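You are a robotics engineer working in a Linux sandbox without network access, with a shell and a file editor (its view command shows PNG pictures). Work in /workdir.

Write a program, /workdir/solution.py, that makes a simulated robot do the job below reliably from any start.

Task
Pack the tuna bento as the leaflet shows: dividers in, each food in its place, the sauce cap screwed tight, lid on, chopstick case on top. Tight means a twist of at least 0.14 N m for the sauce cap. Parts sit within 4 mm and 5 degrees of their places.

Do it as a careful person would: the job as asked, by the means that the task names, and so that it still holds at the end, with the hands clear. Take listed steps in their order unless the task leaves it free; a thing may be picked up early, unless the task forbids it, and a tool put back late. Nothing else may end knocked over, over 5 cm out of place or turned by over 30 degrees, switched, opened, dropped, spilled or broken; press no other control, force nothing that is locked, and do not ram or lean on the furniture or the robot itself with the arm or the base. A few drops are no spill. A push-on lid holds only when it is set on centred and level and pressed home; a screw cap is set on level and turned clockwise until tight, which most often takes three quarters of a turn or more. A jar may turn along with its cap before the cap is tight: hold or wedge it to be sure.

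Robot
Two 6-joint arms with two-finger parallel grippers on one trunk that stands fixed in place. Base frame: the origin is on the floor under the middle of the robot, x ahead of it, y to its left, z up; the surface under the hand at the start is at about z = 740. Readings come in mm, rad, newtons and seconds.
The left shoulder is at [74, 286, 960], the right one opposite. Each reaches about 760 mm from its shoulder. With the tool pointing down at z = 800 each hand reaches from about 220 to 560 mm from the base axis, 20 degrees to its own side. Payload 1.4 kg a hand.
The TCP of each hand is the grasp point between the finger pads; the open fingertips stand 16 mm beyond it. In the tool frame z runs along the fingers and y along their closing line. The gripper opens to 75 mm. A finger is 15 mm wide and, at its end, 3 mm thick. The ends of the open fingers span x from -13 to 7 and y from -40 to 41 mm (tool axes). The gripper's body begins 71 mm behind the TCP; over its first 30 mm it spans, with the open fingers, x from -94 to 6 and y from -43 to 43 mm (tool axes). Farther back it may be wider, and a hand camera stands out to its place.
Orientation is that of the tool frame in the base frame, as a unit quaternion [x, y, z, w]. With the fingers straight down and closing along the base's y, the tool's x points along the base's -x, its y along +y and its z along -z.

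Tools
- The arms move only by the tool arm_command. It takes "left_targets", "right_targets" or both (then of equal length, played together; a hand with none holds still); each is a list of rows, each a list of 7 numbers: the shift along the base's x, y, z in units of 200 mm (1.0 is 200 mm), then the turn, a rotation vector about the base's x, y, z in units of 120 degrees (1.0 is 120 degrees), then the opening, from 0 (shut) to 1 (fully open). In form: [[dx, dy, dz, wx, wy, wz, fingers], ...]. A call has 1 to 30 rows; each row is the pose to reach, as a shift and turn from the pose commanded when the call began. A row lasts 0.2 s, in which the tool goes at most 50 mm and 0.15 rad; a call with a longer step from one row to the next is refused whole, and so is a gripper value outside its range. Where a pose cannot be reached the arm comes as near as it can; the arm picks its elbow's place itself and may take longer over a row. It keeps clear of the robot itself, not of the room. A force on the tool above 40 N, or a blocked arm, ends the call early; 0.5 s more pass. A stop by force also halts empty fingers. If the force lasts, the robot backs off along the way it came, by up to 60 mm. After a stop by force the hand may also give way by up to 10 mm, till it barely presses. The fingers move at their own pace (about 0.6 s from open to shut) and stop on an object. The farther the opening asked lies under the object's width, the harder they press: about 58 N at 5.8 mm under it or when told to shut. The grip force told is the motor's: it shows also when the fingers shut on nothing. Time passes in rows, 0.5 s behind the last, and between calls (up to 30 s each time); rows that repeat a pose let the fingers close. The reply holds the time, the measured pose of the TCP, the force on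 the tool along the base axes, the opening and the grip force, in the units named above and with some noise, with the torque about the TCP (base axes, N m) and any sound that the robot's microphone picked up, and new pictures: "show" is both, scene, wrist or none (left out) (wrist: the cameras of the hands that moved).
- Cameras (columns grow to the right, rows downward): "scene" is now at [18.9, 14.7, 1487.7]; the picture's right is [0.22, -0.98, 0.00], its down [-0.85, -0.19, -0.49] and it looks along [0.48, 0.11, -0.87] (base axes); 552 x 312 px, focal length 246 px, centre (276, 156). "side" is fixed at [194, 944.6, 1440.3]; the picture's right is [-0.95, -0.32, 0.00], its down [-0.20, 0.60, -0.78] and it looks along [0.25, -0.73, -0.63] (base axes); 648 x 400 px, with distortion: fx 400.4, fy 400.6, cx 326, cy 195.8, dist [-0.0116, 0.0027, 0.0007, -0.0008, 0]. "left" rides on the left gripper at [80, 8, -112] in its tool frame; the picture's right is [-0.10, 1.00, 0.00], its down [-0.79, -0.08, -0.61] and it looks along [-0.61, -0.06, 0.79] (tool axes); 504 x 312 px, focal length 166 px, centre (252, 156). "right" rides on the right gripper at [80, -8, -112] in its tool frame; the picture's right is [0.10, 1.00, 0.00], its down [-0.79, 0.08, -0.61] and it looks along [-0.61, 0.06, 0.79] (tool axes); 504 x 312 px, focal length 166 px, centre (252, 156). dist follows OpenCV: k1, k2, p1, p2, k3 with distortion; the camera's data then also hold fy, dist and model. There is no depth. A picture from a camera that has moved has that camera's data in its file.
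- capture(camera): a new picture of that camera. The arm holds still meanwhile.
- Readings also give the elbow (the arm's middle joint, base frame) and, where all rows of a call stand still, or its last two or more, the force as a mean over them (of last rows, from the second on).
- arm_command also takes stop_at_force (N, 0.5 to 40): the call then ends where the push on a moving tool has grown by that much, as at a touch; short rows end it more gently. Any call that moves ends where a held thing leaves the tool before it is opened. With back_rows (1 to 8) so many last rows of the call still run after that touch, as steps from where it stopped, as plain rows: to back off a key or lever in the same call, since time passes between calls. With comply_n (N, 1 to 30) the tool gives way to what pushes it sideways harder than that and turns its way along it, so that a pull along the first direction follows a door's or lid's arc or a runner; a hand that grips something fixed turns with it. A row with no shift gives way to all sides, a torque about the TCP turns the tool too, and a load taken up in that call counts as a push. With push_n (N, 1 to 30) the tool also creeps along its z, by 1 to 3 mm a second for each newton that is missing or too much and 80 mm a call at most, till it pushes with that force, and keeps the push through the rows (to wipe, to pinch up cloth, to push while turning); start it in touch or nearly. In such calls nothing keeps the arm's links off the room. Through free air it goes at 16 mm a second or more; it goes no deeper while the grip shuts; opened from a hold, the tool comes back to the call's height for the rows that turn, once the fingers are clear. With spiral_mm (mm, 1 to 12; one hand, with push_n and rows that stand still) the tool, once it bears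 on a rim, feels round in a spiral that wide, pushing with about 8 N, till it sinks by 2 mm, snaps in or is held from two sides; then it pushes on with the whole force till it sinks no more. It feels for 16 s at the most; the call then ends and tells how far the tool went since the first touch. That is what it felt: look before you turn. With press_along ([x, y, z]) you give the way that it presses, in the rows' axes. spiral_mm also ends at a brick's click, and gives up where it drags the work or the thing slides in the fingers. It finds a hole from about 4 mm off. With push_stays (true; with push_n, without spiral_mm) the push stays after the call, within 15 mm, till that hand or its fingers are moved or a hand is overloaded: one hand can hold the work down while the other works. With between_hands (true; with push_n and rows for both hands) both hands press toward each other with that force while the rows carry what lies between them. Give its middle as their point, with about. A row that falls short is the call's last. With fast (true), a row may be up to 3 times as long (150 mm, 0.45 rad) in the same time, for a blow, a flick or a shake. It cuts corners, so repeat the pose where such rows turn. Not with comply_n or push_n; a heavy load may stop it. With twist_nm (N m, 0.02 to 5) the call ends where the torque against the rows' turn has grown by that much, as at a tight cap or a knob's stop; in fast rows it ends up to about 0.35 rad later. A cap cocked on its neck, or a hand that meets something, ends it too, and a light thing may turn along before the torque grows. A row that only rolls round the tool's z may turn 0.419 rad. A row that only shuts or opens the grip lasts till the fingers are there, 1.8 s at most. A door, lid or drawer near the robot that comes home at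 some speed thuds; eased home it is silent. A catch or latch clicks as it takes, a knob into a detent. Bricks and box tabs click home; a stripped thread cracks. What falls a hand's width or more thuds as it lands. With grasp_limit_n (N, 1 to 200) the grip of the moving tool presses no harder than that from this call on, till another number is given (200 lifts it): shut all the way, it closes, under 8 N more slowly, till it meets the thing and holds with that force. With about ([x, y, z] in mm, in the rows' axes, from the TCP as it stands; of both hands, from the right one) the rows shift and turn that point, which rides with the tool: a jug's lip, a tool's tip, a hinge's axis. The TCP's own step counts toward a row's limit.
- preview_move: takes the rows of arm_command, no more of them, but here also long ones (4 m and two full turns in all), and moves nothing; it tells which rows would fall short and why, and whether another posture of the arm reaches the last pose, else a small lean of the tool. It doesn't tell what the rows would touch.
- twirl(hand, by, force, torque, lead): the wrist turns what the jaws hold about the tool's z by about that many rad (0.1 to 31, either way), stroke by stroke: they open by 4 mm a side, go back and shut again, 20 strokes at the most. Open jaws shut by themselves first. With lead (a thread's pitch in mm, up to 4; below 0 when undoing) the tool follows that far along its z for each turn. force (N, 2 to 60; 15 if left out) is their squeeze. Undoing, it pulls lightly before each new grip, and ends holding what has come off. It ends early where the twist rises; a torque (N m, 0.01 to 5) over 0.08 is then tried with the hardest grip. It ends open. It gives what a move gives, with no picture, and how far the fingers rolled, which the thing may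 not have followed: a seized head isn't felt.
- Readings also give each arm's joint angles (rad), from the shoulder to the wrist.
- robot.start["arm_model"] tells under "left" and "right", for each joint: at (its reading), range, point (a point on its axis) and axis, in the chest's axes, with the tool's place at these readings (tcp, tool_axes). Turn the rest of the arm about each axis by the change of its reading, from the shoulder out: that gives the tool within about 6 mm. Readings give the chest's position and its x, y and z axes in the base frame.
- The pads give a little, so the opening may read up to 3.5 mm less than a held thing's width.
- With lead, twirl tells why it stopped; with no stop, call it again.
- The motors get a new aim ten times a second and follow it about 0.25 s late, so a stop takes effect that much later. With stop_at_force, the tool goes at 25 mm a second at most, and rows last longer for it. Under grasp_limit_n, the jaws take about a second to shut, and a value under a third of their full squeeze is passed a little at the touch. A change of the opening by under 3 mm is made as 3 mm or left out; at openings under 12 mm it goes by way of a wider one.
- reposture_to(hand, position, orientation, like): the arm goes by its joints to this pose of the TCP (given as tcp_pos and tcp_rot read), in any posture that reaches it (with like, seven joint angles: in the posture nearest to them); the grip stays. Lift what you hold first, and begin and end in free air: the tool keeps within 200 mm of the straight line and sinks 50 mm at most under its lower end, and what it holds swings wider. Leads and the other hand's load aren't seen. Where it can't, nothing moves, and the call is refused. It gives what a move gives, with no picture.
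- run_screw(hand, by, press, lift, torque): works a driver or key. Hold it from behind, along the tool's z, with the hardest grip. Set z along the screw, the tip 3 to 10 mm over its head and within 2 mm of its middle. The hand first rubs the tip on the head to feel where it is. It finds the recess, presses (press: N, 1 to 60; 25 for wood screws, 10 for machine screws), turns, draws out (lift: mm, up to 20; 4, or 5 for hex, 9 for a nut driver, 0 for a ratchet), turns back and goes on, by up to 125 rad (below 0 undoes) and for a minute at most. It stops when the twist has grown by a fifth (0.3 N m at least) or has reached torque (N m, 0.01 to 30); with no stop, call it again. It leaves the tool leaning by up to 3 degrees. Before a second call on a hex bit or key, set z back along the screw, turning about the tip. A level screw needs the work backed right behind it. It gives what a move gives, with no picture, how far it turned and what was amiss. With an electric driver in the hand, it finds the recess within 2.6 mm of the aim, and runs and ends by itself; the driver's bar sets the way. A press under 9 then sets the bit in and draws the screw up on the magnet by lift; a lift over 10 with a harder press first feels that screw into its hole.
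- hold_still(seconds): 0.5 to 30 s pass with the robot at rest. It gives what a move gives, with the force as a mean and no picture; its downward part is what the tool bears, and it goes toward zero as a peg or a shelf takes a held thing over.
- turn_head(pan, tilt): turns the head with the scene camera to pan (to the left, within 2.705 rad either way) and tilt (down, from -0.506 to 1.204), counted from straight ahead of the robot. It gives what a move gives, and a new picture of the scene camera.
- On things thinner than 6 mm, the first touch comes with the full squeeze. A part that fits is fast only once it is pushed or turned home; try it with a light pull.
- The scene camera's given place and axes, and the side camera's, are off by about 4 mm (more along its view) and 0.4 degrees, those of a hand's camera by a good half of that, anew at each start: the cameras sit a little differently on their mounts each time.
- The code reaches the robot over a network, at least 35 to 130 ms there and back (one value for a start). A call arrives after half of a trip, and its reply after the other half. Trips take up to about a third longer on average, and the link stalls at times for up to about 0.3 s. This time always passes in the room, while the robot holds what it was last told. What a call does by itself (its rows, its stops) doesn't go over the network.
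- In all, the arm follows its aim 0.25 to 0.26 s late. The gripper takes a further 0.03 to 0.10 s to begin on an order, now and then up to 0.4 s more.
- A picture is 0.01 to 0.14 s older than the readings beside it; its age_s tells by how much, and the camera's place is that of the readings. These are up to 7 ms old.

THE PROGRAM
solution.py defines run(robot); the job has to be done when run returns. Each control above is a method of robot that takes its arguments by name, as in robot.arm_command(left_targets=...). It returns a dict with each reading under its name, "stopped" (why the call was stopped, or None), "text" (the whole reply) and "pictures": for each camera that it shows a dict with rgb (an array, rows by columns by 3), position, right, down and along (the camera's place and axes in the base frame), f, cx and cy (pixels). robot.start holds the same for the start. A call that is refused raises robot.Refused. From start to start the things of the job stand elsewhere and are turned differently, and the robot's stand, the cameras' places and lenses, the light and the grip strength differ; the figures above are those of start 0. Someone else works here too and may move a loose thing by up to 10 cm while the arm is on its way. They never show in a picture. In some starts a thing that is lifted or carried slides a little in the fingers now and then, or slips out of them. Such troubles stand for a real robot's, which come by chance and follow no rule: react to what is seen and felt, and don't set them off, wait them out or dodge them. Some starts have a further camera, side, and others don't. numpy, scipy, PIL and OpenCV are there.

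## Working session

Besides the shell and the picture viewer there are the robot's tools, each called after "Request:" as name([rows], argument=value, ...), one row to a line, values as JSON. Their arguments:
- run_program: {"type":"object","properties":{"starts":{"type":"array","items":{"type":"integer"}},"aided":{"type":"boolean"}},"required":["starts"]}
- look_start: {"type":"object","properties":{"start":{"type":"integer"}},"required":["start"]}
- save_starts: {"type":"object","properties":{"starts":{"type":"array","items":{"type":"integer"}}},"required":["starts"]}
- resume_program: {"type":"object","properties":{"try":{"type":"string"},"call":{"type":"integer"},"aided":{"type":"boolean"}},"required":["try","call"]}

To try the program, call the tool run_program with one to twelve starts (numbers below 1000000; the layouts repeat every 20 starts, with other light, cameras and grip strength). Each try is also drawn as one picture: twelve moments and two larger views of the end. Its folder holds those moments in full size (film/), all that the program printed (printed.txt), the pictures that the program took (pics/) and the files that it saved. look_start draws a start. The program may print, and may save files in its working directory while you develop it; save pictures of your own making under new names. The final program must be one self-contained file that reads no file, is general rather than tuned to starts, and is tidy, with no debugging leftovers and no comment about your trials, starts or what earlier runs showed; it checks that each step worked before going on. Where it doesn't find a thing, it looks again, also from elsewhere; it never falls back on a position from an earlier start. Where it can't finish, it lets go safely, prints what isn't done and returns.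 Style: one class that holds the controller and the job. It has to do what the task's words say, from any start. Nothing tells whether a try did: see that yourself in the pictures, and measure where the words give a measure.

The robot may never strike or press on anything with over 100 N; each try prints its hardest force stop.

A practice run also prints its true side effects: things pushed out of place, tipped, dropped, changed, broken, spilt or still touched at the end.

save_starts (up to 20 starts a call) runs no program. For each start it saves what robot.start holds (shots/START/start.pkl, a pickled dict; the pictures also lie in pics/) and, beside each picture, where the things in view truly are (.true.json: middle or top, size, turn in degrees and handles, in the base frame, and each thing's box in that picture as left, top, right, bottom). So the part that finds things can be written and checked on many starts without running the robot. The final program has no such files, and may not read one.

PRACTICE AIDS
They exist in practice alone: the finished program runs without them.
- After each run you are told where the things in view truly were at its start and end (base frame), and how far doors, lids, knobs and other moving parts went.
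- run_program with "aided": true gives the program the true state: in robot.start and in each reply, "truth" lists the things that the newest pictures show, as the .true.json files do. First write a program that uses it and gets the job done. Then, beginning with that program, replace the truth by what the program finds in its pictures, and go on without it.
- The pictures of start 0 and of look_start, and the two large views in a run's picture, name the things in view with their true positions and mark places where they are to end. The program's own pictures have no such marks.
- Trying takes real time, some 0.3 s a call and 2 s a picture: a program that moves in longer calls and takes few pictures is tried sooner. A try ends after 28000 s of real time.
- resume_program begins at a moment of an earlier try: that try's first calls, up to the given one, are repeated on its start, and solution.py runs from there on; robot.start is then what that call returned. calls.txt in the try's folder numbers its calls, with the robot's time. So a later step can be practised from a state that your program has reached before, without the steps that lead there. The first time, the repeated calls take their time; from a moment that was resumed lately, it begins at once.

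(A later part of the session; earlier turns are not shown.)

Request:
run_program(starts=[640,641,642,643,644,645,646,647,648,649,650,651])

```text
start 640: the program ran to its end; ended at 1217 s after 640 calls; force stops 0; side effects: none; picture: runs/063_start640/film.png
truly, at the start (base frame, mm): bento box middle [547.0, 22.0, 775.0], turned -180.0 degrees; long divider middle [393.0, 70.0, 767.0], turned -90.0 degrees; bento lid middle [427.0, 489.0, 761.0], turned -2.0 degrees; short divider middle [355.0, 70.0, 767.0], turned -90.0 degrees; short divider middle [317.0, 70.0, 767.0], turned -90.0 degrees; rice ball middle [645.0, -111.0, 754.0], turned 19.0 degrees; omelette slice middle [560.0, -255.0, 761.0], turned -90.0 degrees; cucumber roll middle [280.0, -327.0, 758.0], turned -169.0 degrees; rice ball middle [650.0, -187.0, 755.0], turned 32.0 degrees; omelette slice middle [502.0, -339.0, 761.0], turned 98.0 degrees; cucumber roll middle [364.0, -145.0, 762.0], turned 75.0 degrees; seared tuna slice middle [410.0, -252.0, 758.0], turned -47.0 degrees; seared tuna slice middle [480.0, -215.0, 758.0], turned -90.0 degrees; seared tuna slice middle [560.0, -315.0, 758.0], turned -20.0 degrees; bean cup middle [575.0, -388.0, 757.0], turned -12.0 degrees; ginger cup middle [327.0, -72.0, 763.0], turned -1.0 degrees
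truly, at the end (base frame, mm): bento box middle [509.0, 265.0, 777.0], turned -90.0 degrees; long divider middle [509.0, 266.0, 777.0], turned -90.0 degrees; bento lid middle [427.0, 489.0, 761.0], turned -2.0 degrees; short divider middle [510.0, 306.0, 777.0], turned 0.0 degrees; short divider middle [509.0, 225.0, 777.0], turned 0.0 degrees; rice ball middle [670.0, -128.0, 754.0], turned 21.0 degrees; omelette slice middle [551.0, 203.0, 771.0], turned 90.0 degrees; cucumber roll middle [279.0, -327.0, 758.0], turned -168.0 degrees; rice ball middle [394.0, 65.0, 765.0], turned 65.0 degrees; omelette slice middle [551.0, 167.0, 771.0], turned 90.0 degrees; cucumber roll middle [364.0, -145.0, 762.0], turned 75.0 degrees; seared tuna slice middle [552.0, 287.0, 768.0], turned 90.0 degrees; seared tuna slice middle [551.0, 239.0, 768.0], turned -90.0 degrees; seared tuna slice middle [553.0, 263.0, 768.0], turned -90.0 degrees; bean cup middle [575.0, -388.0, 757.0], turned -12.0 degrees; ginger cup middle [327.0, -72.0, 763.0], turned -1.0 degrees
[640] t=1217 done omelette KeyError: 'too many setbacks' real 1493 cpu 146

start 641: the program ran to its end; ended at 1718 s after 1032 calls; force stops 0; side effects: none; picture: runs/063_start641/film.png
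truly, at the start (base frame, mm): bento box middle [482.0, 255.0, 777.0], turned 80.0 degrees; long divider middle [343.0, 170.0, 767.0], turned -90.0 degrees; bento lid middle [364.0, 567.0, 761.0], turned -178.0 degrees; short divider middle [305.0, 170.0, 767.0], turned -90.0 degrees; short divider middle [267.0, 170.0, 767.0], turned -90.0 degrees; rice ball middle [608.0, -26.0, 754.0], turned 62.0 degrees; omelette slice middle [510.0, -155.0, 761.0], turned -90.0 degrees; cucumber roll middle [329.0, -116.0, 762.0], turned -41.0 degrees; rice ball middle [589.0, -168.0, 754.0], turned 172.0 degrees; omelette slice middle [396.0, -182.0, 761.0], turned -70.0 degrees; cucumber roll middle [460.0, -284.0, 757.0], turned 36.0 degrees; seared tuna slice middle [306.0, -287.0, 753.0], turned 54.0 degrees; seared tuna slice middle [430.0, -115.0, 758.0], turned -90.0 degrees; seared tuna slice middle [456.0, -175.0, 758.0], turned -3.0 degrees; bean cup middle [322.0, -199.0, 763.0], turned -81.0 degrees; ginger cup middle [280.0, -23.0, 763.0], turned -59.0 degrees
truly, at the end (base frame, mm): bento box middle [455.0, 306.0, 777.0], turned 90.0 degrees; long divider middle [456.0, 306.0, 777.0], turned -90.0 degrees; bento lid middle [455.0, 306.0, 810.0], turned -90.0 degrees; short divider middle [456.0, 347.0, 777.0], turned 0.0 degrees; short divider middle [456.0, 265.0, 777.0], turned 0.0 degrees; rice ball middle [413.0, 208.0, 774.0], turned 91.0 degrees; omelette slice middle [413.0, 402.0, 771.0], turned -90.0 degrees; cucumber roll middle [499.0, 209.0, 772.0], turned -160.0 degrees; rice ball middle [413.0, 245.0, 774.0], turned -90.0 degrees; omelette slice middle [413.0, 370.0, 771.0], turned -90.0 degrees; cucumber roll middle [499.0, 245.0, 772.0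], turned -104.0 degrees; seared tuna slice middle [412.0, 329.0, 768.0], turned 90.0 degrees; seared tuna slice middle [414.0, 283.0, 768.0], turned -90.0 degrees; seared tuna slice middle [413.0, 307.0, 768.0], turned -90.0 degrees; bean cup middle [498.0, 290.0, 773.0], turned -79.0 degrees; ginger cup middle [499.0, 324.0, 773.0], turned -74.0 degrees
[1032] t=1718 done case  real 2118 cpu 127

start 642: the program ran to its end; ended at 1997 s after 1186 calls; force stops 0; side effects: none; picture: runs/063_start642/film.png
truly, at the start (base frame, mm): bento box middle [511.0, 63.0, 775.0], turned 166.0 degrees; long divider middle [343.0, 20.0, 767.0], turned -90.0 degrees; bento lid middle [440.0, 440.0, 761.0], turned 128.0 degrees; short divider middle [305.0, 20.0, 767.0], turned -90.0 degrees; short divider middle [267.0, 20.0, 767.0], turned -90.0 degrees; rice ball middle [586.0, -246.0, 754.0], turned -179.0 degrees; omelette slice middle [506.0, -267.0, 761.0], turned -69.0 degrees; cucumber roll middle [288.0, -438.0, 756.0], turned 46.0 degrees; rice ball middle [502.0, -103.0, 764.0], turned -106.0 degrees; omelette slice middle [540.0, -323.0, 761.0], turned -22.0 degrees; cucumber roll middle [419.0, -438.0, 756.0], turned -163.0 degrees; seared tuna slice middle [252.0, -195.0, 758.0], turned 42.0 degrees; seared tuna slice middle [388.0, -266.0, 758.0], turned 99.0 degrees; seared tuna slice middle [415.0, -386.0, 758.0], turned 88.0 degrees; bean cup middle [275.0, -375.0, 763.0], turned -39.0 degrees; ginger cup middle [352.0, -336.0, 763.0], turned -116.0 degrees
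truly, at the end (base frame, mm): bento box middle [461.0, 305.0, 777.0], turned -90.0 degrees; long divider middle [461.0, 304.0, 777.0], turned 90.0 degrees; bento lid middle [461.0, 304.0, 810.0], turned -90.0 degrees; short divider middle [461.0, 264.0, 777.0], turned 0.0 degrees; short divider middle [461.0, 345.0, 777.0], turned 0.0 degrees; rice ball middle [502.0, 368.0, 774.0], turned 90.0 degrees; omelette slice middle [504.0, 242.0, 771.0], turned 91.0 degrees; cucumber roll middle [418.0, 402.0, 772.0], turned 0.0 degrees; rice ball middle [504.0, 403.0, 774.0], turned -90.0 degrees; omelette slice middle [503.0, 207.0, 771.0], turned 90.0 degrees; cucumber roll middle [418.0, 370.0, 772.0], turned -136.0 degrees; seared tuna slice middle [501.0, 328.0, 768.0], turned -90.0 degrees; seared tuna slice middle [504.0, 280.0, 768.0], turned -90.0 degrees; seared tuna slice middle [503.0, 304.0, 768.0], turned 90.0 degrees; bean cup middle [418.0, 322.0, 773.0], turned -71.0 degrees; ginger cup middle [419.0, 285.0, 773.0], turned -102.0 degrees
[1186] t=1997 done case  real 2378 cpu 138

start 643: the program ran to its end; ended at 2233 s after 1287 calls; force stops 0; side effects: none; picture: runs/063_start643/film.png
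truly, at the start (base frame, mm): bento box middle [562.0, 216.0, 777.0], turned -90.0 degrees; long divider middle [435.0, 217.0, 767.0], turned -90.0 degrees; bento lid middle [524.0, 598.0, 761.0], turned 168.0 degrees; short divider middle [397.0, 218.0, 767.0], turned -90.0 degrees; short divider middle [359.0, 218.0, 767.0], turned -90.0 degrees; rice ball middle [689.0, -12.0, 755.0], turned -10.0 degrees; omelette slice middle [615.0, -102.0, 761.0], turned -64.0 degrees; cucumber roll middle [338.0, -105.0, 762.0], turned -167.0 degrees; rice ball middle [636.0, -213.0, 764.0], turned 129.0 degrees; omelette slice middle [560.0, -201.0, 761.0], turned 59.0 degrees; cucumber roll middle [447.0, -34.0, 762.0], turned 105.0 degrees; seared tuna slice middle [399.0, -112.0, 758.0], turned -176.0 degrees; seared tuna slice middle [519.0, -68.0, 758.0], turned -90.0 degrees; seared tuna slice middle [504.0, -127.0, 758.0], turned 145.0 degrees; bean cup middle [360.0, 77.0, 763.0], turned -26.0 degrees; ginger cup middle [390.0, -193.0, 763.0], turned 129.0 degrees
truly, at the end (base frame, mm): bento box middle [476.0, 493.0, 777.0], turned -60.0 degrees; long divider middle [477.0, 493.0, 777.0], turned -60.0 degrees; bento lid middle [477.0, 493.0, 810.0], turned -60.0 degrees; short divider middle [457.0, 528.0, 777.0], turned 30.0 degrees; short divider middle [497.0, 458.0, 777.0], turned 29.0 degrees; rice ball middle [466.0, 599.0, 774.0], turned -61.0 degrees; omelette slice middle [546.0, 458.0, 771.0], turned -60.0 degrees; cucumber roll middle [391.0, 556.0, 772.0], turned -91.0 degrees; rice ball middle [484.0, 567.0, 774.0], turned 120.0 degrees; omelette slice middle [561.0, 430.0, 771.0], turned -60.0 degrees; cucumber roll middle [407.0, 526.0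, 772.0], turned 150.0 degrees; seared tuna slice middle [502.0, 536.0, 768.0], turned -60.0 degrees; seared tuna slice middle [525.0, 494.0, 768.0], turned 119.0 degrees; seared tuna slice middle [513.0, 515.0, 768.0], turned 120.0 degrees; bean cup middle [430.0, 488.0, 773.0], turned -71.0 degrees; ginger cup middle [448.0, 457.0, 773.0], turned 130.0 degrees
[1287] t=2233 done case  real 2717 cpu 189

start 644: the program ran to its end; ended at 1808 s after 1064 calls; force stops 0; side effects: none; picture: runs/063_start644/film.png
truly, at the start (base frame, mm): bento box middle [470.0, 20.0, 777.0], turned -90.0 degrees; long divider middle [343.0, 20.0, 767.0], turned -90.0 degrees; bento lid middle [344.0, 408.0, 761.0], turned 9.0 degrees; short divider middle [305.0, 20.0, 767.0], turned -90.0 degrees; short divider middle [267.0, 20.0, 767.0], turned -90.0 degrees; rice ball middle [601.0, -179.0, 754.0], turned 128.0 degrees; omelette slice middle [410.0, -382.0, 761.0], turned -42.0 degrees; cucumber roll middle [224.0, -105.0, 757.0], turned -155.0 degrees; rice ball middle [589.0, -266.0, 760.0], turned 82.0 degrees; omelette slice middle [541.0, -374.0, 761.0], turned 114.0 degrees; cucumber roll middle [271.0, -264.0, 762.0], turned 25.0 degrees; seared tuna slice middle [292.0, -363.0, 758.0], turned 40.0 degrees; seared tuna slice middle [430.0, -265.0, 758.0], turned -90.0 degrees; seared tuna slice middle [514.0, -289.0, 758.0], turned 47.0 degrees; bean cup middle [258.0, -167.0, 763.0], turned 153.0 degrees; ginger cup middle [340.0, -152.0, 763.0], turned 27.0 degrees
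truly, at the end (base frame, mm): bento box middle [459.0, 275.0, 777.0], turned -90.0 degrees; long divider middle [459.0, 275.0, 777.0], turned -90.0 degrees; bento lid middle [459.0, 274.0, 810.0], turned -90.0 degrees; short divider middle [459.0, 315.0, 777.0], turned 0.0 degrees; short divider middle [459.0, 234.0, 777.0], turned 0.0 degrees; rice ball middle [500.0, 372.0, 774.0], turned 91.0 degrees; omelette slice middle [502.0, 211.0, 771.0], turned -90.0 degrees; cucumber roll middle [415.0, 372.0, 772.0], turned 140.0 degrees; rice ball middle [501.0, 336.0, 774.0], turned -90.0 degrees; omelette slice middle [501.0, 178.0, 771.0], turned -90.0 degrees; cucumber roll middle [415.0, 336.0, 772.0], turned -36.0 degrees; seared tuna slice middle [502.0, 299.0, 768.0], turned -90.0 degrees; seared tuna slice middle [500.0, 250.0, 768.0], turned 90.0 degrees; seared tuna slice middle [501.0, 273.0, 768.0], turned -90.0 degrees; bean cup middle [416.0, 293.0, 773.0], turned 168.0 degrees; ginger cup middle [417.0, 256.0, 773.0], turned 41.0 degrees
[1064] t=1808 done case  real 2086 cpu 167

start 645: the program ran to its end; ended at 2323 s after 1379 calls; force stops 0; side effects: none; picture: runs/063_start645/film.png
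truly, at the start (base frame, mm): bento box middle [636.0, 55.0, 775.0], turned -81.0 degrees; long divider middle [443.0, 70.0, 767.0], turned -90.0 degrees; bento lid middle [483.0, 439.0, 761.0], turned 9.0 degrees; short divider middle [405.0, 70.0, 767.0], turned -90.0 degrees; short divider middle [367.0, 70.0, 767.0], turned -90.0 degrees; rice ball middle [610.0, -161.0, 764.0], turned 117.0 degrees; omelette slice middle [637.0, -243.0, 761.0], turned -17.0 degrees; cucumber roll middle [367.0, -297.0, 762.0], turned 114.0 degrees; rice ball middle [687.0, -306.0, 760.0], turned 68.0 degrees; omelette slice middle [610.0, -315.0, 761.0], turned -90.0 degrees; cucumber roll middle [645.0, -381.0, 758.0], turned 115.0 degrees; seared tuna slice middle [373.0, -55.0, 758.0], turned -73.0 degrees; seared tuna slice middle [530.0, -215.0, 758.0], turned -90.0 degrees; seared tuna slice middle [531.0, -306.0, 758.0], turned -148.0 degrees; bean cup middle [487.0, -108.0, 763.0], turned -155.0 degrees; ginger cup middle [437.0, -385.0, 758.0], turned 140.0 degrees
truly, at the end (base frame, mm): bento box middle [491.0, 355.0, 777.0], turned -90.0 degrees; long divider middle [492.0, 356.0, 777.0], turned -90.0 degrees; bento lid middle [490.0, 356.0, 810.0], turned 90.0 degrees; short divider middle [492.0, 396.0, 777.0], turned 0.0 degrees; short divider middle [491.0, 315.0, 777.0], turned 0.0 degrees; rice ball middle [533.0, 453.0, 774.0], turned 90.0 degrees; omelette slice middle [534.0, 292.0, 771.0], turned -90.0 degrees; cucumber roll middle [447.0, 454.0, 772.0], turned 129.0 degrees; rice ball middle [533.0, 416.0, 774.0], turned -90.0 degrees; omelette slice middle [534.0, 260.0, 771.0], turned 90.0 degrees; cucumber roll middle [448.0, 419.0, 772.0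], turned 16.0 degrees; seared tuna slice middle [533.0, 378.0, 768.0], turned -90.0 degrees; seared tuna slice middle [533.0, 330.0, 768.0], turned 90.0 degrees; seared tuna slice middle [534.0, 356.0, 768.0], turned -90.0 degrees; bean cup middle [448.0, 374.0, 773.0], turned 110.0 degrees; ginger cup middle [448.0, 336.0, 773.0], turned 156.0 degrees
[1379] t=2323 done case  real 2981 cpu 179

start 646: the program ran to its end; ended at 2050 s after 1213 calls; force stops 0; side effects: bento tuna2 broken; picture: runs/063_start646/film.png
truly, at the start (base frame, mm): bento box middle [565.0, 139.0, 777.0], turned -91.0 degrees; long divider middle [438.0, 140.0, 767.0], turned -91.0 degrees; bento lid middle [603.0, 519.0, 761.0], turned 32.0 degrees; short divider middle [400.0, 140.0, 767.0], turned -91.0 degrees; short divider middle [362.0, 141.0, 767.0], turned -91.0 degrees; rice ball middle [677.0, -285.0, 760.0], turned -68.0 degrees; omelette slice middle [497.0, -279.0, 761.0], turned -54.0 degrees; cucumber roll middle [488.0, -115.0, 762.0], turned -118.0 degrees; rice ball middle [694.0, 53.0, 754.0], turned 68.0 degrees; omelette slice middle [603.0, -273.0, 761.0], turned 148.0 degrees; cucumber roll middle [309.0, -259.0, 755.0], turned 85.0 degrees; seared tuna slice middle [501.0, -53.0, 758.0], turned -125.0 degrees; seared tuna slice middle [614.0, -195.0, 758.0], turned 66.0 degrees; seared tuna slice middle [546.0, -171.0, 758.0], turned -4.0 degrees; bean cup middle [358.0, -192.0, 763.0], turned -67.0 degrees; ginger cup middle [400.0, -262.0, 763.0], turned -169.0 degrees
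truly, at the end (base frame, mm): bento box middle [465.0, 424.0, 777.0], turned -76.0 degrees; long divider middle [465.0, 425.0, 777.0], turned -76.0 degrees; bento lid middle [464.0, 425.0, 810.0], turned 104.0 degrees; short divider middle [456.0, 464.0, 777.0], turned 15.0 degrees; short divider middle [476.0, 386.0, 777.0], turned 14.0 degrees; rice ball middle [491.0, 495.0, 774.0], turned 105.0 degrees; omelette slice middle [522.0, 375.0, 771.0], turned -75.0 degrees; cucumber roll middle [408.0, 473.0, 772.0], turned -150.0 degrees; rice ball middle [483.0, 529.0, 774.0], turned 105.0 degrees; omelette slice middle [531.0, 341.0, 771.0], turned -76.0 degrees; cucumber roll middle [398.0, 508.0, 772.0], turned -63.0 degrees; seared tuna slice middle [499.0, 459.0, 768.0], turned 104.0 degrees; seared tuna slice middle [506.0, 436.0, 768.0], turned -75.0 degrees; seared tuna slice middle [512.0, 412.0, 768.0], turned -74.0 degrees; bean cup middle [420.0, 432.0, 773.0], turned 95.0 degrees; ginger cup middle [429.0, 396.0, 773.0], turned 161.0 degrees
[1213] t=2050 done case  real 2408 cpu 152

start 647: the program ran to its end; ended at 1767 s after 1090 calls; force stops 0; side effects: none; picture: runs/063_start647/film.png
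truly, at the start (base frame, mm): bento box middle [541.0, 205.0, 777.0], turned 71.0 degrees; long divider middle [386.0, 221.0, 767.0], turned -89.0 degrees; bento lid middle [442.0, 655.0, 761.0], turned -97.0 degrees; short divider middle [348.0, 221.0, 767.0], turned -89.0 degrees; short divider middle [310.0, 220.0, 767.0], turned -89.0 degrees; rice ball middle [538.0, -6.0, 764.0], turned 19.0 degrees; omelette slice middle [490.0, -179.0, 761.0], turned -167.0 degrees; cucumber roll middle [328.0, -101.0, 762.0], turned 112.0 degrees; rice ball middle [644.0, 12.0, 755.0], turned -162.0 degrees; omelette slice middle [440.0, -184.0, 761.0], turned 24.0 degrees; cucumber roll middle [294.0, -26.0, 762.0], turned 102.0 degrees; seared tuna slice middle [401.0, -62.0, 758.0], turned -88.0 degrees; seared tuna slice middle [469.0, -58.0, 758.0], turned -69.0 degrees; seared tuna slice middle [478.0, -122.0, 758.0], turned -89.0 degrees; bean cup middle [596.0, -231.0, 758.0], turned -122.0 degrees; ginger cup middle [373.0, -214.0, 763.0], turned 157.0 degrees
truly, at the end (base frame, mm): bento box middle [500.0, 268.0, 777.0], turned 91.0 degrees; long divider middle [501.0, 268.0, 777.0], turned -88.0 degrees; bento lid middle [501.0, 267.0, 810.0], turned 91.0 degrees; short divider middle [500.0, 308.0, 777.0], turned 1.0 degrees; short divider middle [502.0, 228.0, 777.0], turned 2.0 degrees; rice ball middle [461.0, 170.0, 774.0], turned 92.0 degrees; omelette slice middle [454.0, 365.0, 771.0], turned 92.0 degrees; cucumber roll middle [545.0, 207.0, 772.0], turned 9.0 degrees; rice ball middle [460.0, 206.0, 774.0], turned -89.0 degrees; omelette slice middle [455.0, 330.0, 771.0], turned 91.0 degrees; cucumber roll middle [545.0, 173.0, 772.0], turned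 -129.0 degrees; seared tuna slice middle [458.0, 244.0, 768.0], turned -88.0 degrees; seared tuna slice middle [456.0, 290.0, 768.0], turned 92.0 degrees; seared tuna slice middle [458.0, 266.0, 768.0], turned -89.0 degrees; bean cup middle [545.0, 251.0, 773.0], turned 31.0 degrees; ginger cup middle [543.0, 288.0, 773.0], turned 9.0 degrees
[1090] t=1766 done case  real 2052 cpu 118

start 648: the program ran to its end; ended at 2129 s after 1242 calls; force stops 0; side effects: none; picture: runs/063_start648/film.png
truly, at the start (base frame, mm): bento box middle [614.0, 114.0, 775.0], turned -171.0 degrees; long divider middle [443.0, 120.0, 767.0], turned -90.0 degrees; bento lid middle [503.0, 538.0, 761.0], turned 150.0 degrees; short divider middle [405.0, 120.0, 767.0], turned -90.0 degrees; short divider middle [367.0, 120.0, 767.0], turned -90.0 degrees; rice ball middle [701.0, -94.0, 754.0], turned 81.0 degrees; omelette slice middle [610.0, -205.0, 761.0], turned -90.0 degrees; cucumber roll middle [356.0, -77.0, 762.0], turned -100.0 degrees; rice ball middle [704.0, -297.0, 754.0], turned 11.0 degrees; omelette slice middle [579.0, -286.0, 761.0], turned 30.0 degrees; cucumber roll middle [380.0, -11.0, 762.0], turned -110.0 degrees; seared tuna slice middle [444.0, -332.0, 754.0], turned 123.0 degrees; seared tuna slice middle [550.0, -157.0, 758.0], turned 51.0 degrees; seared tuna slice middle [526.0, -294.0, 758.0], turned 21.0 degrees; bean cup middle [532.0, -59.0, 763.0], turned -96.0 degrees; ginger cup middle [321.0, 9.0, 757.0], turned -8.0 degrees
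truly, at the end (base frame, mm): bento box middle [469.0, 404.0, 777.0], turned -76.0 degrees; long divider middle [469.0, 404.0, 777.0], turned -76.0 degrees; bento lid middle [470.0, 403.0, 810.0], turned -76.0 degrees; short divider middle [460.0, 443.0, 777.0], turned 14.0 degrees; short divider middle [479.0, 364.0, 777.0], turned 14.0 degrees; rice ball middle [486.0, 510.0, 774.0], turned -76.0 degrees; omelette slice middle [525.0, 352.0, 771.0], turned -75.0 degrees; cucumber roll middle [412.0, 454.0, 772.0], turned -76.0 degrees; rice ball middle [494.0, 474.0, 774.0], turned 104.0 degrees; omelette slice middle [534.0, 320.0, 771.0], turned 104.0 degrees; cucumber roll middle [404.0, 488.0, 772.0], turned -125.0 degrees; seared tuna slice middle [517.0, 390.0, 768.0], turned 103.0 degrees; seared tuna slice middle [505.0, 436.0, 768.0], turned 103.0 degrees; seared tuna slice middle [511.0, 413.0, 768.0], turned -76.0 degrees; bean cup middle [421.0, 413.0, 773.0], turned -36.0 degrees; ginger cup middle [433.0, 376.0, 773.0], turned 126.0 degrees
[1242] t=2129 done case  real 2461 cpu 180

start 649: the program ran to its end; ended at 2146 s after 1279 calls; force stops 0; side effects: none; picture: runs/063_start649/film.png
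truly, at the start (base frame, mm): bento box middle [594.0, 48.0, 777.0], turned 93.0 degrees; long divider middle [443.0, 20.0, 767.0], turned -90.0 degrees; bento lid middle [535.0, 408.0, 761.0], turned 70.0 degrees; short divider middle [405.0, 20.0, 767.0], turned -90.0 degrees; short divider middle [367.0, 20.0, 767.0], turned -90.0 degrees; rice ball middle [703.0, -304.0, 754.0], turned 133.0 degrees; omelette slice middle [610.0, -305.0, 761.0], turned -90.0 degrees; cucumber roll middle [367.0, -351.0, 762.0], turned -24.0 degrees; rice ball middle [558.0, -446.0, 755.0], turned -78.0 degrees; omelette slice middle [610.0, -365.0, 761.0], turned -90.0 degrees; cucumber roll middle [363.0, -148.0, 762.0], turned -31.0 degrees; seared tuna slice middle [439.0, -235.0, 758.0], turned 55.0 degrees; seared tuna slice middle [595.0, -262.0, 758.0], turned -70.0 degrees; seared tuna slice middle [531.0, -348.0, 758.0], turned -28.0 degrees; bean cup middle [657.0, -435.0, 758.0], turned 76.0 degrees; ginger cup middle [364.0, -214.0, 763.0], turned 103.0 degrees
truly, at the end (base frame, mm): bento box middle [484.0, 304.0, 777.0], turned 91.0 degrees; long divider middle [484.0, 304.0, 777.0], turned -89.0 degrees; bento lid middle [483.0, 305.0, 810.0], turned 91.0 degrees; short divider middle [483.0, 344.0, 777.0], turned 1.0 degrees; short divider middle [485.0, 264.0, 777.0], turned 1.0 degrees; rice ball middle [441.0, 240.0, 774.0], turned 91.0 degrees; omelette slice middle [440.0, 367.0, 771.0], turned 91.0 degrees; cucumber roll middle [527.0, 242.0, 772.0], turned -144.0 degrees; rice ball middle [442.0, 205.0, 774.0], turned 91.0 degrees; omelette slice middle [440.0, 401.0, 771.0], turned -90.0 degrees; cucumber roll middle [529.0, 206.0, 772.0],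 turned -2.0 degrees; seared tuna slice middle [441.0, 279.0, 768.0], turned -90.0 degrees; seared tuna slice middle [441.0, 328.0, 768.0], turned -89.0 degrees; seared tuna slice middle [442.0, 304.0, 768.0], turned -89.0 degrees; bean cup middle [526.0, 286.0, 773.0], turned -136.0 degrees; ginger cup middle [527.0, 323.0, 773.0], turned -32.0 degrees
[1279] t=2146 done case  real 2472 cpu 160

start 650: the program ran to its end; ended at 2126 s after 1292 calls; force stops 0; side effects: none; picture: runs/063_start650/film.png
truly, at the start (base frame, mm): bento box middle [625.0, 52.0, 777.0], turned -91.0 degrees; long divider middle [498.0, 53.0, 767.0], turned -91.0 degrees; bento lid middle [534.0, 442.0, 761.0], turned 82.0 degrees; short divider middle [460.0, 53.0, 767.0], turned -91.0 degrees; short divider middle [422.0, 54.0, 767.0], turned -91.0 degrees; rice ball middle [643.0, -121.0, 764.0], turned 156.0 degrees; omelette slice middle [560.0, -352.0, 761.0], turned 30.0 degrees; cucumber roll middle [383.0, -68.0, 758.0], turned -99.0 degrees; rice ball middle [738.0, -346.0, 754.0], turned 3.0 degrees; omelette slice middle [625.0, -345.0, 761.0], turned 129.0 degrees; cucumber roll middle [480.0, -173.0, 762.0], turned -135.0 degrees; seared tuna slice middle [579.0, -129.0, 758.0], turned -114.0 degrees; seared tuna slice middle [553.0, -285.0, 758.0], turned 39.0 degrees; seared tuna slice middle [653.0, -281.0, 758.0], turned 8.0 degrees; bean cup middle [443.0, -258.0, 763.0], turned -95.0 degrees; ginger cup middle [392.0, -255.0, 763.0], turned 175.0 degrees
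truly, at the end (base frame, mm): bento box middle [500.0, 352.0, 777.0], turned -90.0 degrees; long divider middle [500.0, 352.0, 777.0], turned 90.0 degrees; bento lid middle [499.0, 353.0, 810.0], turned 90.0 degrees; short divider middle [500.0, 393.0, 777.0], turned 0.0 degrees; short divider middle [500.0, 312.0, 777.0], turned 0.0 degrees; rice ball middle [543.0, 449.0, 774.0], turned -90.0 degrees; omelette slice middle [542.0, 288.0, 771.0], turned 90.0 degrees; cucumber roll middle [457.0, 450.0, 772.0], turned -162.0 degrees; rice ball middle [544.0, 413.0, 774.0], turned 90.0 degrees; omelette slice middle [543.0, 254.0, 771.0], turned -90.0 degrees; cucumber roll middle [457.0, 415.0, 772.0], turned -165.0 degrees; seared tuna slice middle [543.0, 375.0, 768.0], turned -90.0 degrees; seared tuna slice middle [543.0, 327.0, 768.0], turned 90.0 degrees; seared tuna slice middle [543.0, 353.0, 768.0], turned -90.0 degrees; bean cup middle [457.0, 371.0, 773.0], turned -95.0 degrees; ginger cup middle [456.0, 332.0, 773.0], turned 169.0 degrees
[1292] t=2125 done case  real 2593 cpu 175

start 651: the program ran to its end; ended at 1590 s after 918 calls; force stops 0; side effects: bento cap is still touched; picture: runs/063_start651/film.png
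truly, at the start (base frame, mm): bento box middle [568.0, 113.0, 775.0], turned 92.0 degrees; long divider middle [393.0, 120.0, 767.0], turned -90.0 degrees; bento lid middle [480.0, 498.0, 761.0], turned -75.0 degrees; short divider middle [355.0, 120.0, 767.0], turned -90.0 degrees; short divider middle [317.0, 120.0, 767.0], turned -90.0 degrees; rice ball middle [560.0, -75.0, 764.0], turned -90.0 degrees; omelette slice middle [557.0, -168.0, 761.0], turned 162.0 degrees; cucumber roll middle [338.0, -261.0, 762.0], turned -6.0 degrees; rice ball middle [657.0, -124.0, 755.0], turned 20.0 degrees; omelette slice middle [560.0, -265.0, 761.0], turned -90.0 degrees; cucumber roll middle [345.0, -126.0, 762.0], turned 2.0 degrees; seared tuna slice middle [333.0, -64.0, 758.0], turned 95.0 degrees; seared tuna slice middle [480.0, -165.0, 758.0], turned -90.0 degrees; seared tuna slice middle [503.0, -233.0, 758.0], turned 159.0 degrees; bean cup middle [484.0, -95.0, 763.0], turned -132.0 degrees; ginger cup middle [424.0, -218.0, 763.0], turned 95.0 degrees
truly, at the end (base frame, mm): bento box middle [481.0, 401.0, 777.0], turned 105.0 degrees; long divider middle [481.0, 402.0, 777.0], turned -75.0 degrees; bento lid middle [368.0, 701.0, 751.0], turned -90.0 degrees; short divider middle [471.0, 441.0, 777.0], turned 15.0 degrees; short divider middle [491.0, 363.0, 777.0], turned 15.0 degrees; rice ball middle [464.0, 295.0, 774.0], turned 104.0 degrees; omelette slice middle [423.0, 452.0, 771.0], turned 105.0 degrees; cucumber roll middle [538.0, 351.0, 772.0], turned -94.0 degrees; rice ball middle [456.0, 330.0, 774.0], turned -75.0 degrees; omelette slice middle [416.0, 484.0, 771.0], turned -75.0 degrees; cucumber roll middle [549.0, 317.0, 772.0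], turned 60.0 degrees; seared tuna slice middle [446.0, 367.0, 768.0], turned -75.0 degrees; seared tuna slice middle [434.0, 414.0, 768.0], turned -75.0 degrees; seared tuna slice middle [439.0, 391.0, 768.0], turned -75.0 degrees; bean cup middle [527.0, 395.0, 773.0], turned -160.0 degrees; ginger cup middle [516.0, 431.0, 773.0], turned 94.0 degrees
[918] t=1590 done pot KeyError: 'too many setbacks' real 1823 cpu 123
```

```bash
cd /workdir; cat lg.sh sb.sh; ./lg.sh 063_640 rice 110 | grep -v 'torque\|REFUSED' | cut -c1-220
```

```text
#!/bin/bash
# lg.sh RUN_START PHASE [lines] : log from that phase on
r=runs/${1/_/_start}; echo "--- $1"; sed -n "/===== $2/,\$p" $r/log.txt | grep -v '^  \|^Trace\|^$\|^During\|state saved' | sed 's/ t=[0-9.]*//; s/  */ /g' | cut -c1-230 | head -${3:-60}
#!/bin/bash
# sb.sh RUN [starts] : phases, setbacks, misplacements
for d in runs/$1_start*; do n=${d##*start}; if [ -n "$2" ] && [[ ! " $2 " =~ " $n " ]]; then continue; fi
echo "--- $n: $(grep '] t=.*=====' $d/log.txt | sed 's/ t=[0-9]* ===== /:/; s/\[//; s/\]//' | tr '\n' ' ')"
grep -v '^  \|^Trace\|^$\|^During\|state saved\|=====' $d/log.txt | awk '/^\[/{n=$1} /^[a-z][a-z ]*: /&&!/^head/{print n,$0} / OFF |REFUSED|heard|stopped.:|out of reach|table views/{print}' | sed 's/ t=[0-9.]*//; s/  */ /g; s/placing the //' | cut -c1-150; done
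--- 063_640
[564] ===== rice
[564] PICK rice ball right [ 644.1 -120.4 754.6] tilt 0 tool tilt 35 askew 0 open 68/48 cost 3.9/4.8 -> [397.6 59.3 764.5] yaw 0 tilt 0
[567] see rice ball FAILED -0.50 0.39
[567] see rice ball FAILED -0.18 0.26
placing the rice ball: the rice ball is not where it was
[567] setback 1
[572] look for rice ball [ 644.1 -120.4 754.6] 30 from 568 0.56 tilt 0
[572] PICK rice ball right [ 647.4 -198.8 754.8] tilt 0 tool tilt 35 askew 0 open 68/48 cost 3.9/4.8 -> [397.6 59.3 764.5] yaw 0 tilt 0
[590] grasp miss [ 0. 0.1 0.1 0.8 -0.3 0.2] width 46.4 force 6.6
[593] see case FAILED 0.31 0.78
placing the rice ball: no hand can take the rice ball
[602] setback 2
[608] look for rice ball [ 668.9 -140.8 755. ] 30 from 603 0.67 tilt 0
placing the rice ball: no hand can take the rice ball
[608] setback 3
[613] look for rice ball [ 669.1 -141.1 754.6] 30 from 608 0.63 tilt 0
placing the rice ball: no hand can take the rice ball
[613] setback 4
[618] look for rice ball [ 668.6 -139.6 754.5] 30 from 614 0.64 tilt 0
placing the rice ball: no hand can take the rice ball
[618] setback 5
[623] look for rice ball [ 668.8 -140.8 754.7] 30 from 618 0.68 tilt 0
placing the rice ball: no hand can take the rice ball
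[623] setback 6
[627] look for rice ball [ 668.6 -140.8 754.6] 30 from 623 0.68 tilt 0
placing the rice ball: no hand can take the rice ball
[627] setback 7
[632] look for rice ball [ 667.3 -140.3 754.9] 30 from 627 0.67 tilt 0
placing the rice ball: no hand can take the rice ball
[632] setback 8
[636] look for rice ball [ 668.7 -139. 754.4] 30 from 632 0.63 tilt 0
placing the rice ball: no hand can take the rice ball
[636] setback 9
[640] look for rice ball [ 668.2 -140.7 754.7] 30 from 636 0.66 tilt 0
placing the rice ball: no hand can take the rice ball
[640] setback 10
RuntimeError: no hand can take the rice ball
KeyError: 'too many setbacks'
```

```bash
cd /workdir && ./lg.sh 063_651 cap 90 | grep -v 'REFUSED' | cut -c1-260
```

```text
--- 063_651
[878] ===== cap
[878] PICK cap left [288.2 -73.7 750.5] tilt 18 tool tilt 18 askew 0 open 47/39 cost 1.8/2.8 -> [495.8 507.2 794.3] yaw 17 tilt 0
[885] grasp miss [ 1.5 -0.3 1.8 0.2 -0.2 -0.3] width 38.1 force 43.6
[890] SEES POT True [ 79.9 -43.1 -3. ] 0.12 0.66
cap: the left hand was stopped on its way
[891] setback 1
[893] SEES POT True [ 79.8 -43.1 -3. ] 0.10 0.64
cap: the left hand was stopped on its way
[894] setback 2
[896] SEES POT True [ 79.8 -42.9 -3. ] 0.14 0.72
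cap: the left hand was stopped on its way
[897] setback 3
[899] SEES POT True [ 79.9 -42.9 -2.9] 0.19 0.66
cap: the left hand was stopped on its way
[900] setback 4
[902] SEES POT True [ 79.6 -43. -2.9] 0.18 0.60
cap: the left hand was stopped on its way
[903] setback 5
[905] SEES POT True [ 80. -42.9 -2.9] 0.05 0.68
cap: the left hand was stopped on its way
[906] setback 6
[908] SEES POT True [ 79.7 -42.9 -2.9] 0.11 0.65
cap: the left hand was stopped on its way
[909] setback 7
[911] SEES POT True [ 79.7 -43. -2.8] 0.20 0.61
cap: the left hand was stopped on its way
[912] setback 8
[914] SEES POT True [ 79.7 -43. -2.8] 0.13 0.66
cap: the left hand was stopped on its way
[915] setback 9
[917] SEES POT True [ 79.9 -43.1 -2.8] 0.09 0.66
cap: the left hand was stopped on its way
[918] setback 10
RuntimeError: the left hand was stopped on its way
KeyError: 'too many setbacks'
```

```bash
cd /workdir && ./lg.sh 063_646 tuna 70 | grep -v 'torque\|REFUSED' | cut -c1-220; cat tmp/n1.py
```

```text
--- 063_646
[238] ===== tuna
[238] PICK tuna right [494.7 -65.3 757.8] tilt 0 tool tilt 0 askew 0 open 42/22 cost 0.3/2.3 -> [ 349. -130.4 758. ] yaw 90 tilt 0
[249] grasp miss [-1.8 4. -3.4 -0.9 -0.2 -0.2] width 21.0 force 5.8
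[258] PICK tuna left [ 349. -131.1 758. ] tilt 0 tool tilt 25 askew 0 open 64/44 cost 0.9/3.6 -> [518.2 444. 767.8] yaw -78 tilt 0
[271] grasp miss [-0.7 -0.4 -1.5 0.1 0. 0. ] width 43.2 force 1.8
[304] release [-0.4 -1. 1.3 -0.4 0.3 -0. ] width 43.2 
[309] SITS tuna [-0.5 -1.4 0. ] yaw -0.3 tilt 0.0 
[309] PICK tuna right [ 535.6 -188. 757.6] tilt 0 tool tilt 0 askew 0 open 42/22 cost 0.2/2.2 -> [ 349. -130.4 758. ] yaw 90 tilt 0
[327] grasp miss [ 0.2 -0.3 -0.7 -0. -0.1 -0.3] width 17.4 force 1.6
[335] PICK tuna left [ 350.2 -130. 758. ] tilt 0 tool tilt 25 askew 0 open 64/44 cost 0.9/3.6 -> [529.1 396.3 767.6] yaw 102 tilt 0
[351] grasp miss [ 1.2 -0.2 -0.1 -0.4 0.9 0.3] width 42.0 force 5.7
[373] release [ 0.2 0.5 2.8 0.2 -0.2 0.3] width 42.0 
[377] SITS tuna [ 1.3 -1.2 0. ] yaw 1.1 tilt 0.0 
[377] PICK tuna right [ 604.3 -215.7 757.9] tilt 0 tool tilt 25 askew 0 open 42/22 cost 0.9/3.0 -> [ 349. -130.4 758. ] yaw -170 tilt 0
[385] grasp miss [ 0.9 0.3 0.5 -0.1 -0.1 -0.3] width 21.0 force 5.6
[396] PICK tuna left [ 349.6 -131.4 758. ] tilt 0 tool tilt 16 askew 0 open 64/44 cost 0.7/1.5 -> [523.8 420.8 767.6] yaw -78 tilt 0
[413] grasp miss [-1.6 -1.9 -0.8 0.8 -0.4 -0.4] width 42.6 force 3.8
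[427] release [ 0. -0.3 0.5 -0.3 0.1 0.1] width 42.6 
[431] SITS tuna [-1. -0.7 0. ] yaw -0.1 tilt 0.0 
[433] SITS tuna [-0. -1.6 0. ] yaw 0.1 tilt 0.0 
[435] SITS tuna [-0.5 -0.8 -0. ] yaw 1.5 tilt 0.0 
[435] ===== omelette
[435] PICK omelette right [ 482.2 -293.5 760.9] tilt 0 tool tilt 0 askew 0 open 46/26 cost 0.2/2.3 -> [ 349. -130.4 761. ] yaw 90 tilt 0
[443] grasp miss [ 1.5 0.4 2.3 -0.1 0.3 0.2] width 24.9 force 5.5
[452] PICK omelette left [ 352. -131. 761.] tilt 0 tool tilt 16 askew 0 open 62/42 cost 0.7/1.3 -> [537. 358.6 770.4] yaw 102 tilt 0
[464] grasp miss [ 1.2 -0.7 0.2 0.3 0.3 0.3] width 40.5 force 4.6
[473] release [ 0.2 0.8 2. 0. -0.2 -0.1] width 40.5 
[477] SITS omelette [-2. -1. -0.] yaw 0.0 tilt 0.0 
[479] SITS tuna [ 1.3 -1.3 0. ] yaw 1.8 tilt 0.0 
[479] PICK omelette right [ 589.1 -294.3 761.1] tilt 0 tool tilt 16 askew 0 open 62/42 cost 0.7/2.7 -> [ 349. -130.4 761. ] yaw -180 tilt 0
[493] grasp miss [ 4.2 -1.7 3.8 0.1 0.4 0.1] width 40.5 force 4.1
[503] PICK omelette left [ 349.6 -129.8 761. ] tilt 0 tool tilt 16 askew 0 open 62/42 cost 0.9/2.0 -> [543.8 324.9 770.4] yaw -78 tilt 0
[512] grasp miss [ 0. 0.9 -1.3 0. 0.3 -0. ] width 41.1 force 11.6
[513] arm_command {'stopped': 'stopped in row 1 (left hand): the held thing left the tool; the commanded pose is now the measured one'}
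[528] release [ 0.4 -0.2 2. 0.3 -0.1 -0.1] width 39.6 
[533] SITS omelette [-0.9 -0.2 0. ] yaw -0.4 tilt 0.0 
[535] SITS omelette [-1.5 -0.9 0. ] yaw 0.1 tilt 0.0 
[535] ===== rice
[535] PICK rice ball left [692. 29.2 754.6] tilt 0 tool tilt 47 askew 0 open 51/31 cost 3.8/6.0 -> [ 349. -130.4 765.4] yaw -30 tilt 2
[569] grasp miss [-1.5 1.1 -1.9 -0.4 0.4 0. ] width 30.3 force 2.3
[578] PICK rice ball left [455.8 132.2 764.8] tilt 0 tool tilt 0 askew 0 open 68/48 cost 0.1/1.7 -> [502.3 517.7 774. ] yaw 102 tilt 0
[588] grasp miss [ 0.8 -0.7 0.4 0.1 -0. -0. ] width 47.1 force 2.4
[600] release [-0.4 0.3 3.9 -0.2 0. -0.1] width 47.1 
[604] SITS rice ball [2.2 0.7 0. ] yaw -1.9 tilt 0.0 
[604] PICK rice ball right [ 662.5 -307.8 760.8] tilt 14 tool tilt 32 askew 0 open 51/31 cost 2.4/4.5 -> [ 349. -130.4 764.5] yaw 50 tilt 0
[608] see rice ball FAILED -0.94 0.19
[608] see rice ball FAILED -0.83 0.23
placing the rice ball: the rice ball is not where it was
[608] setback 1
[613] see rice ball FAILED 0.79 0.94
[613] see rice ball FAILED 0.72 0.90
[613] look for rice ball [ 662.5 -307.8 760.8] 30 from 609 0.63 tilt 14
[613] PICK rice ball right [ 662. -308.4 760.7] tilt 14 tool tilt 32 askew 0 open 51/31 cost 2.0/4.1 -> [385.6 132.1 764.5] yaw 110 tilt 0
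[626] grasp miss [-2.9 -0.3 -1.4 0.3 0.1 -0.3] width 29.7 force 4.9
[636] PICK rice ball left [389.7 133.5 764.6] tilt 0 tool tilt 0 askew 0 open 68/48 cost 0.1/1.7 -> [508.6 482.6 773.9] yaw -78 tilt 0
[653] grasp miss [-1. -0. -0.9 0.2 -0.7 -0.1] width 45.6 force 7.5
[674] release [-0.5 -0.4 5.4 -0.2 0.1 0.2] width 45.6 
[679] SITS rice ball [ 0.9 -0.8 0. ] yaw -0.9 tilt 0.0 
[681] SITS tuna [-0.3 -1.5 0. ] yaw 0.0 tilt 0.0 
[683] SITS rice ball [1.9 0.1 0. ] yaw -0.9 tilt 0.0 
[683] ===== cups
[683] PICK ginger cup right [ 386.2 -273.1 762.9] tilt 0 tool tilt 0 askew 0 open 55/35 cost 0.2/2.4 -> [ 349. -130.4 763. ] yaw 45 tilt 0
[686] see ginger cup FAILED -1.00 0.09
[686] see ginger cup FAILED -1.00 0.10
placing the ginger cup: the ginger cup is not where it was
[686] setback 1
[691] look for ginger cup [ 386.2 -273.1 762.9] 30 from 687 0.00 
[701] look for ginger cup [ 454.8 -242.7 763.3] 30 from 697 0.62 tilt 0
[701] PICK ginger cup right [ 454.4 -241.6 763.2] tilt 0 tool tilt 0 askew 0 open 55/35 cost 0.1/2.5 -> [ 349. -130.4 763. ] yaw -35 tilt 0
[708] grasp miss [ 1. 0. 0.6 -0. 0.4 -0.1] width 33.9 force 7.0
"""n1.py RUN : tender grips' histories"""
import pickle,sys,glob,re,numpy as np
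for r in sorted(glob.glob(f'/workdir/runs/{sys.argv[1]}_*')):
    C=[]
    with open(r+'/calls.pkl','rb') as f:
        while True:
            try: C.append(pickle.load(f))
            except EOFError: break
    C={c[0]:c for c in C}; kind=None
    for l in open(r+'/log.txt'):
        m=re.match(r'\[(\d+)\].*PICK (\S+) (left|right)',l)
        if 'PICK' in l: kind=(m[2],m[3],int(m[1])) if m else None
        m=re.match(r'\[(\d+)\].*grasp miss',l)
        if m and kind and kind[0] in('tuna','omelette'):
            h=kind[1]; n=min(k for k in range(kind[2],int(m[1])+1) if k in C and 'grasp_limit_n' in C[k][2]); op0=C[n][2][h+'_targets'][-1][6]*75; out=[]; last=None
            for k in range(n,n+60):
                if k not in C or C[k][1]!='arm_command' or h+'_targets' not in C[k][2]: continue
                op=C[k][2][h+'_targets'][-1][6]*75; rep=C[k][3]
                if op>op0+3 and k>int(m[1]): break
                w=rep[h+'_width']; g=rep[h+'_grip_force']
                out.append((f'{w-op0:+.1f}:' if w!=last else '')+f'{g:.0f}'*(g>=1.5)+f'{g:.1f}'*(g<1.5)+'!'*bool(rep['stopped'])); last=w
            print(r[-3:],n,kind[0][0],h[0],f'{op0:.1f}',' '.join(out[:9]))
```

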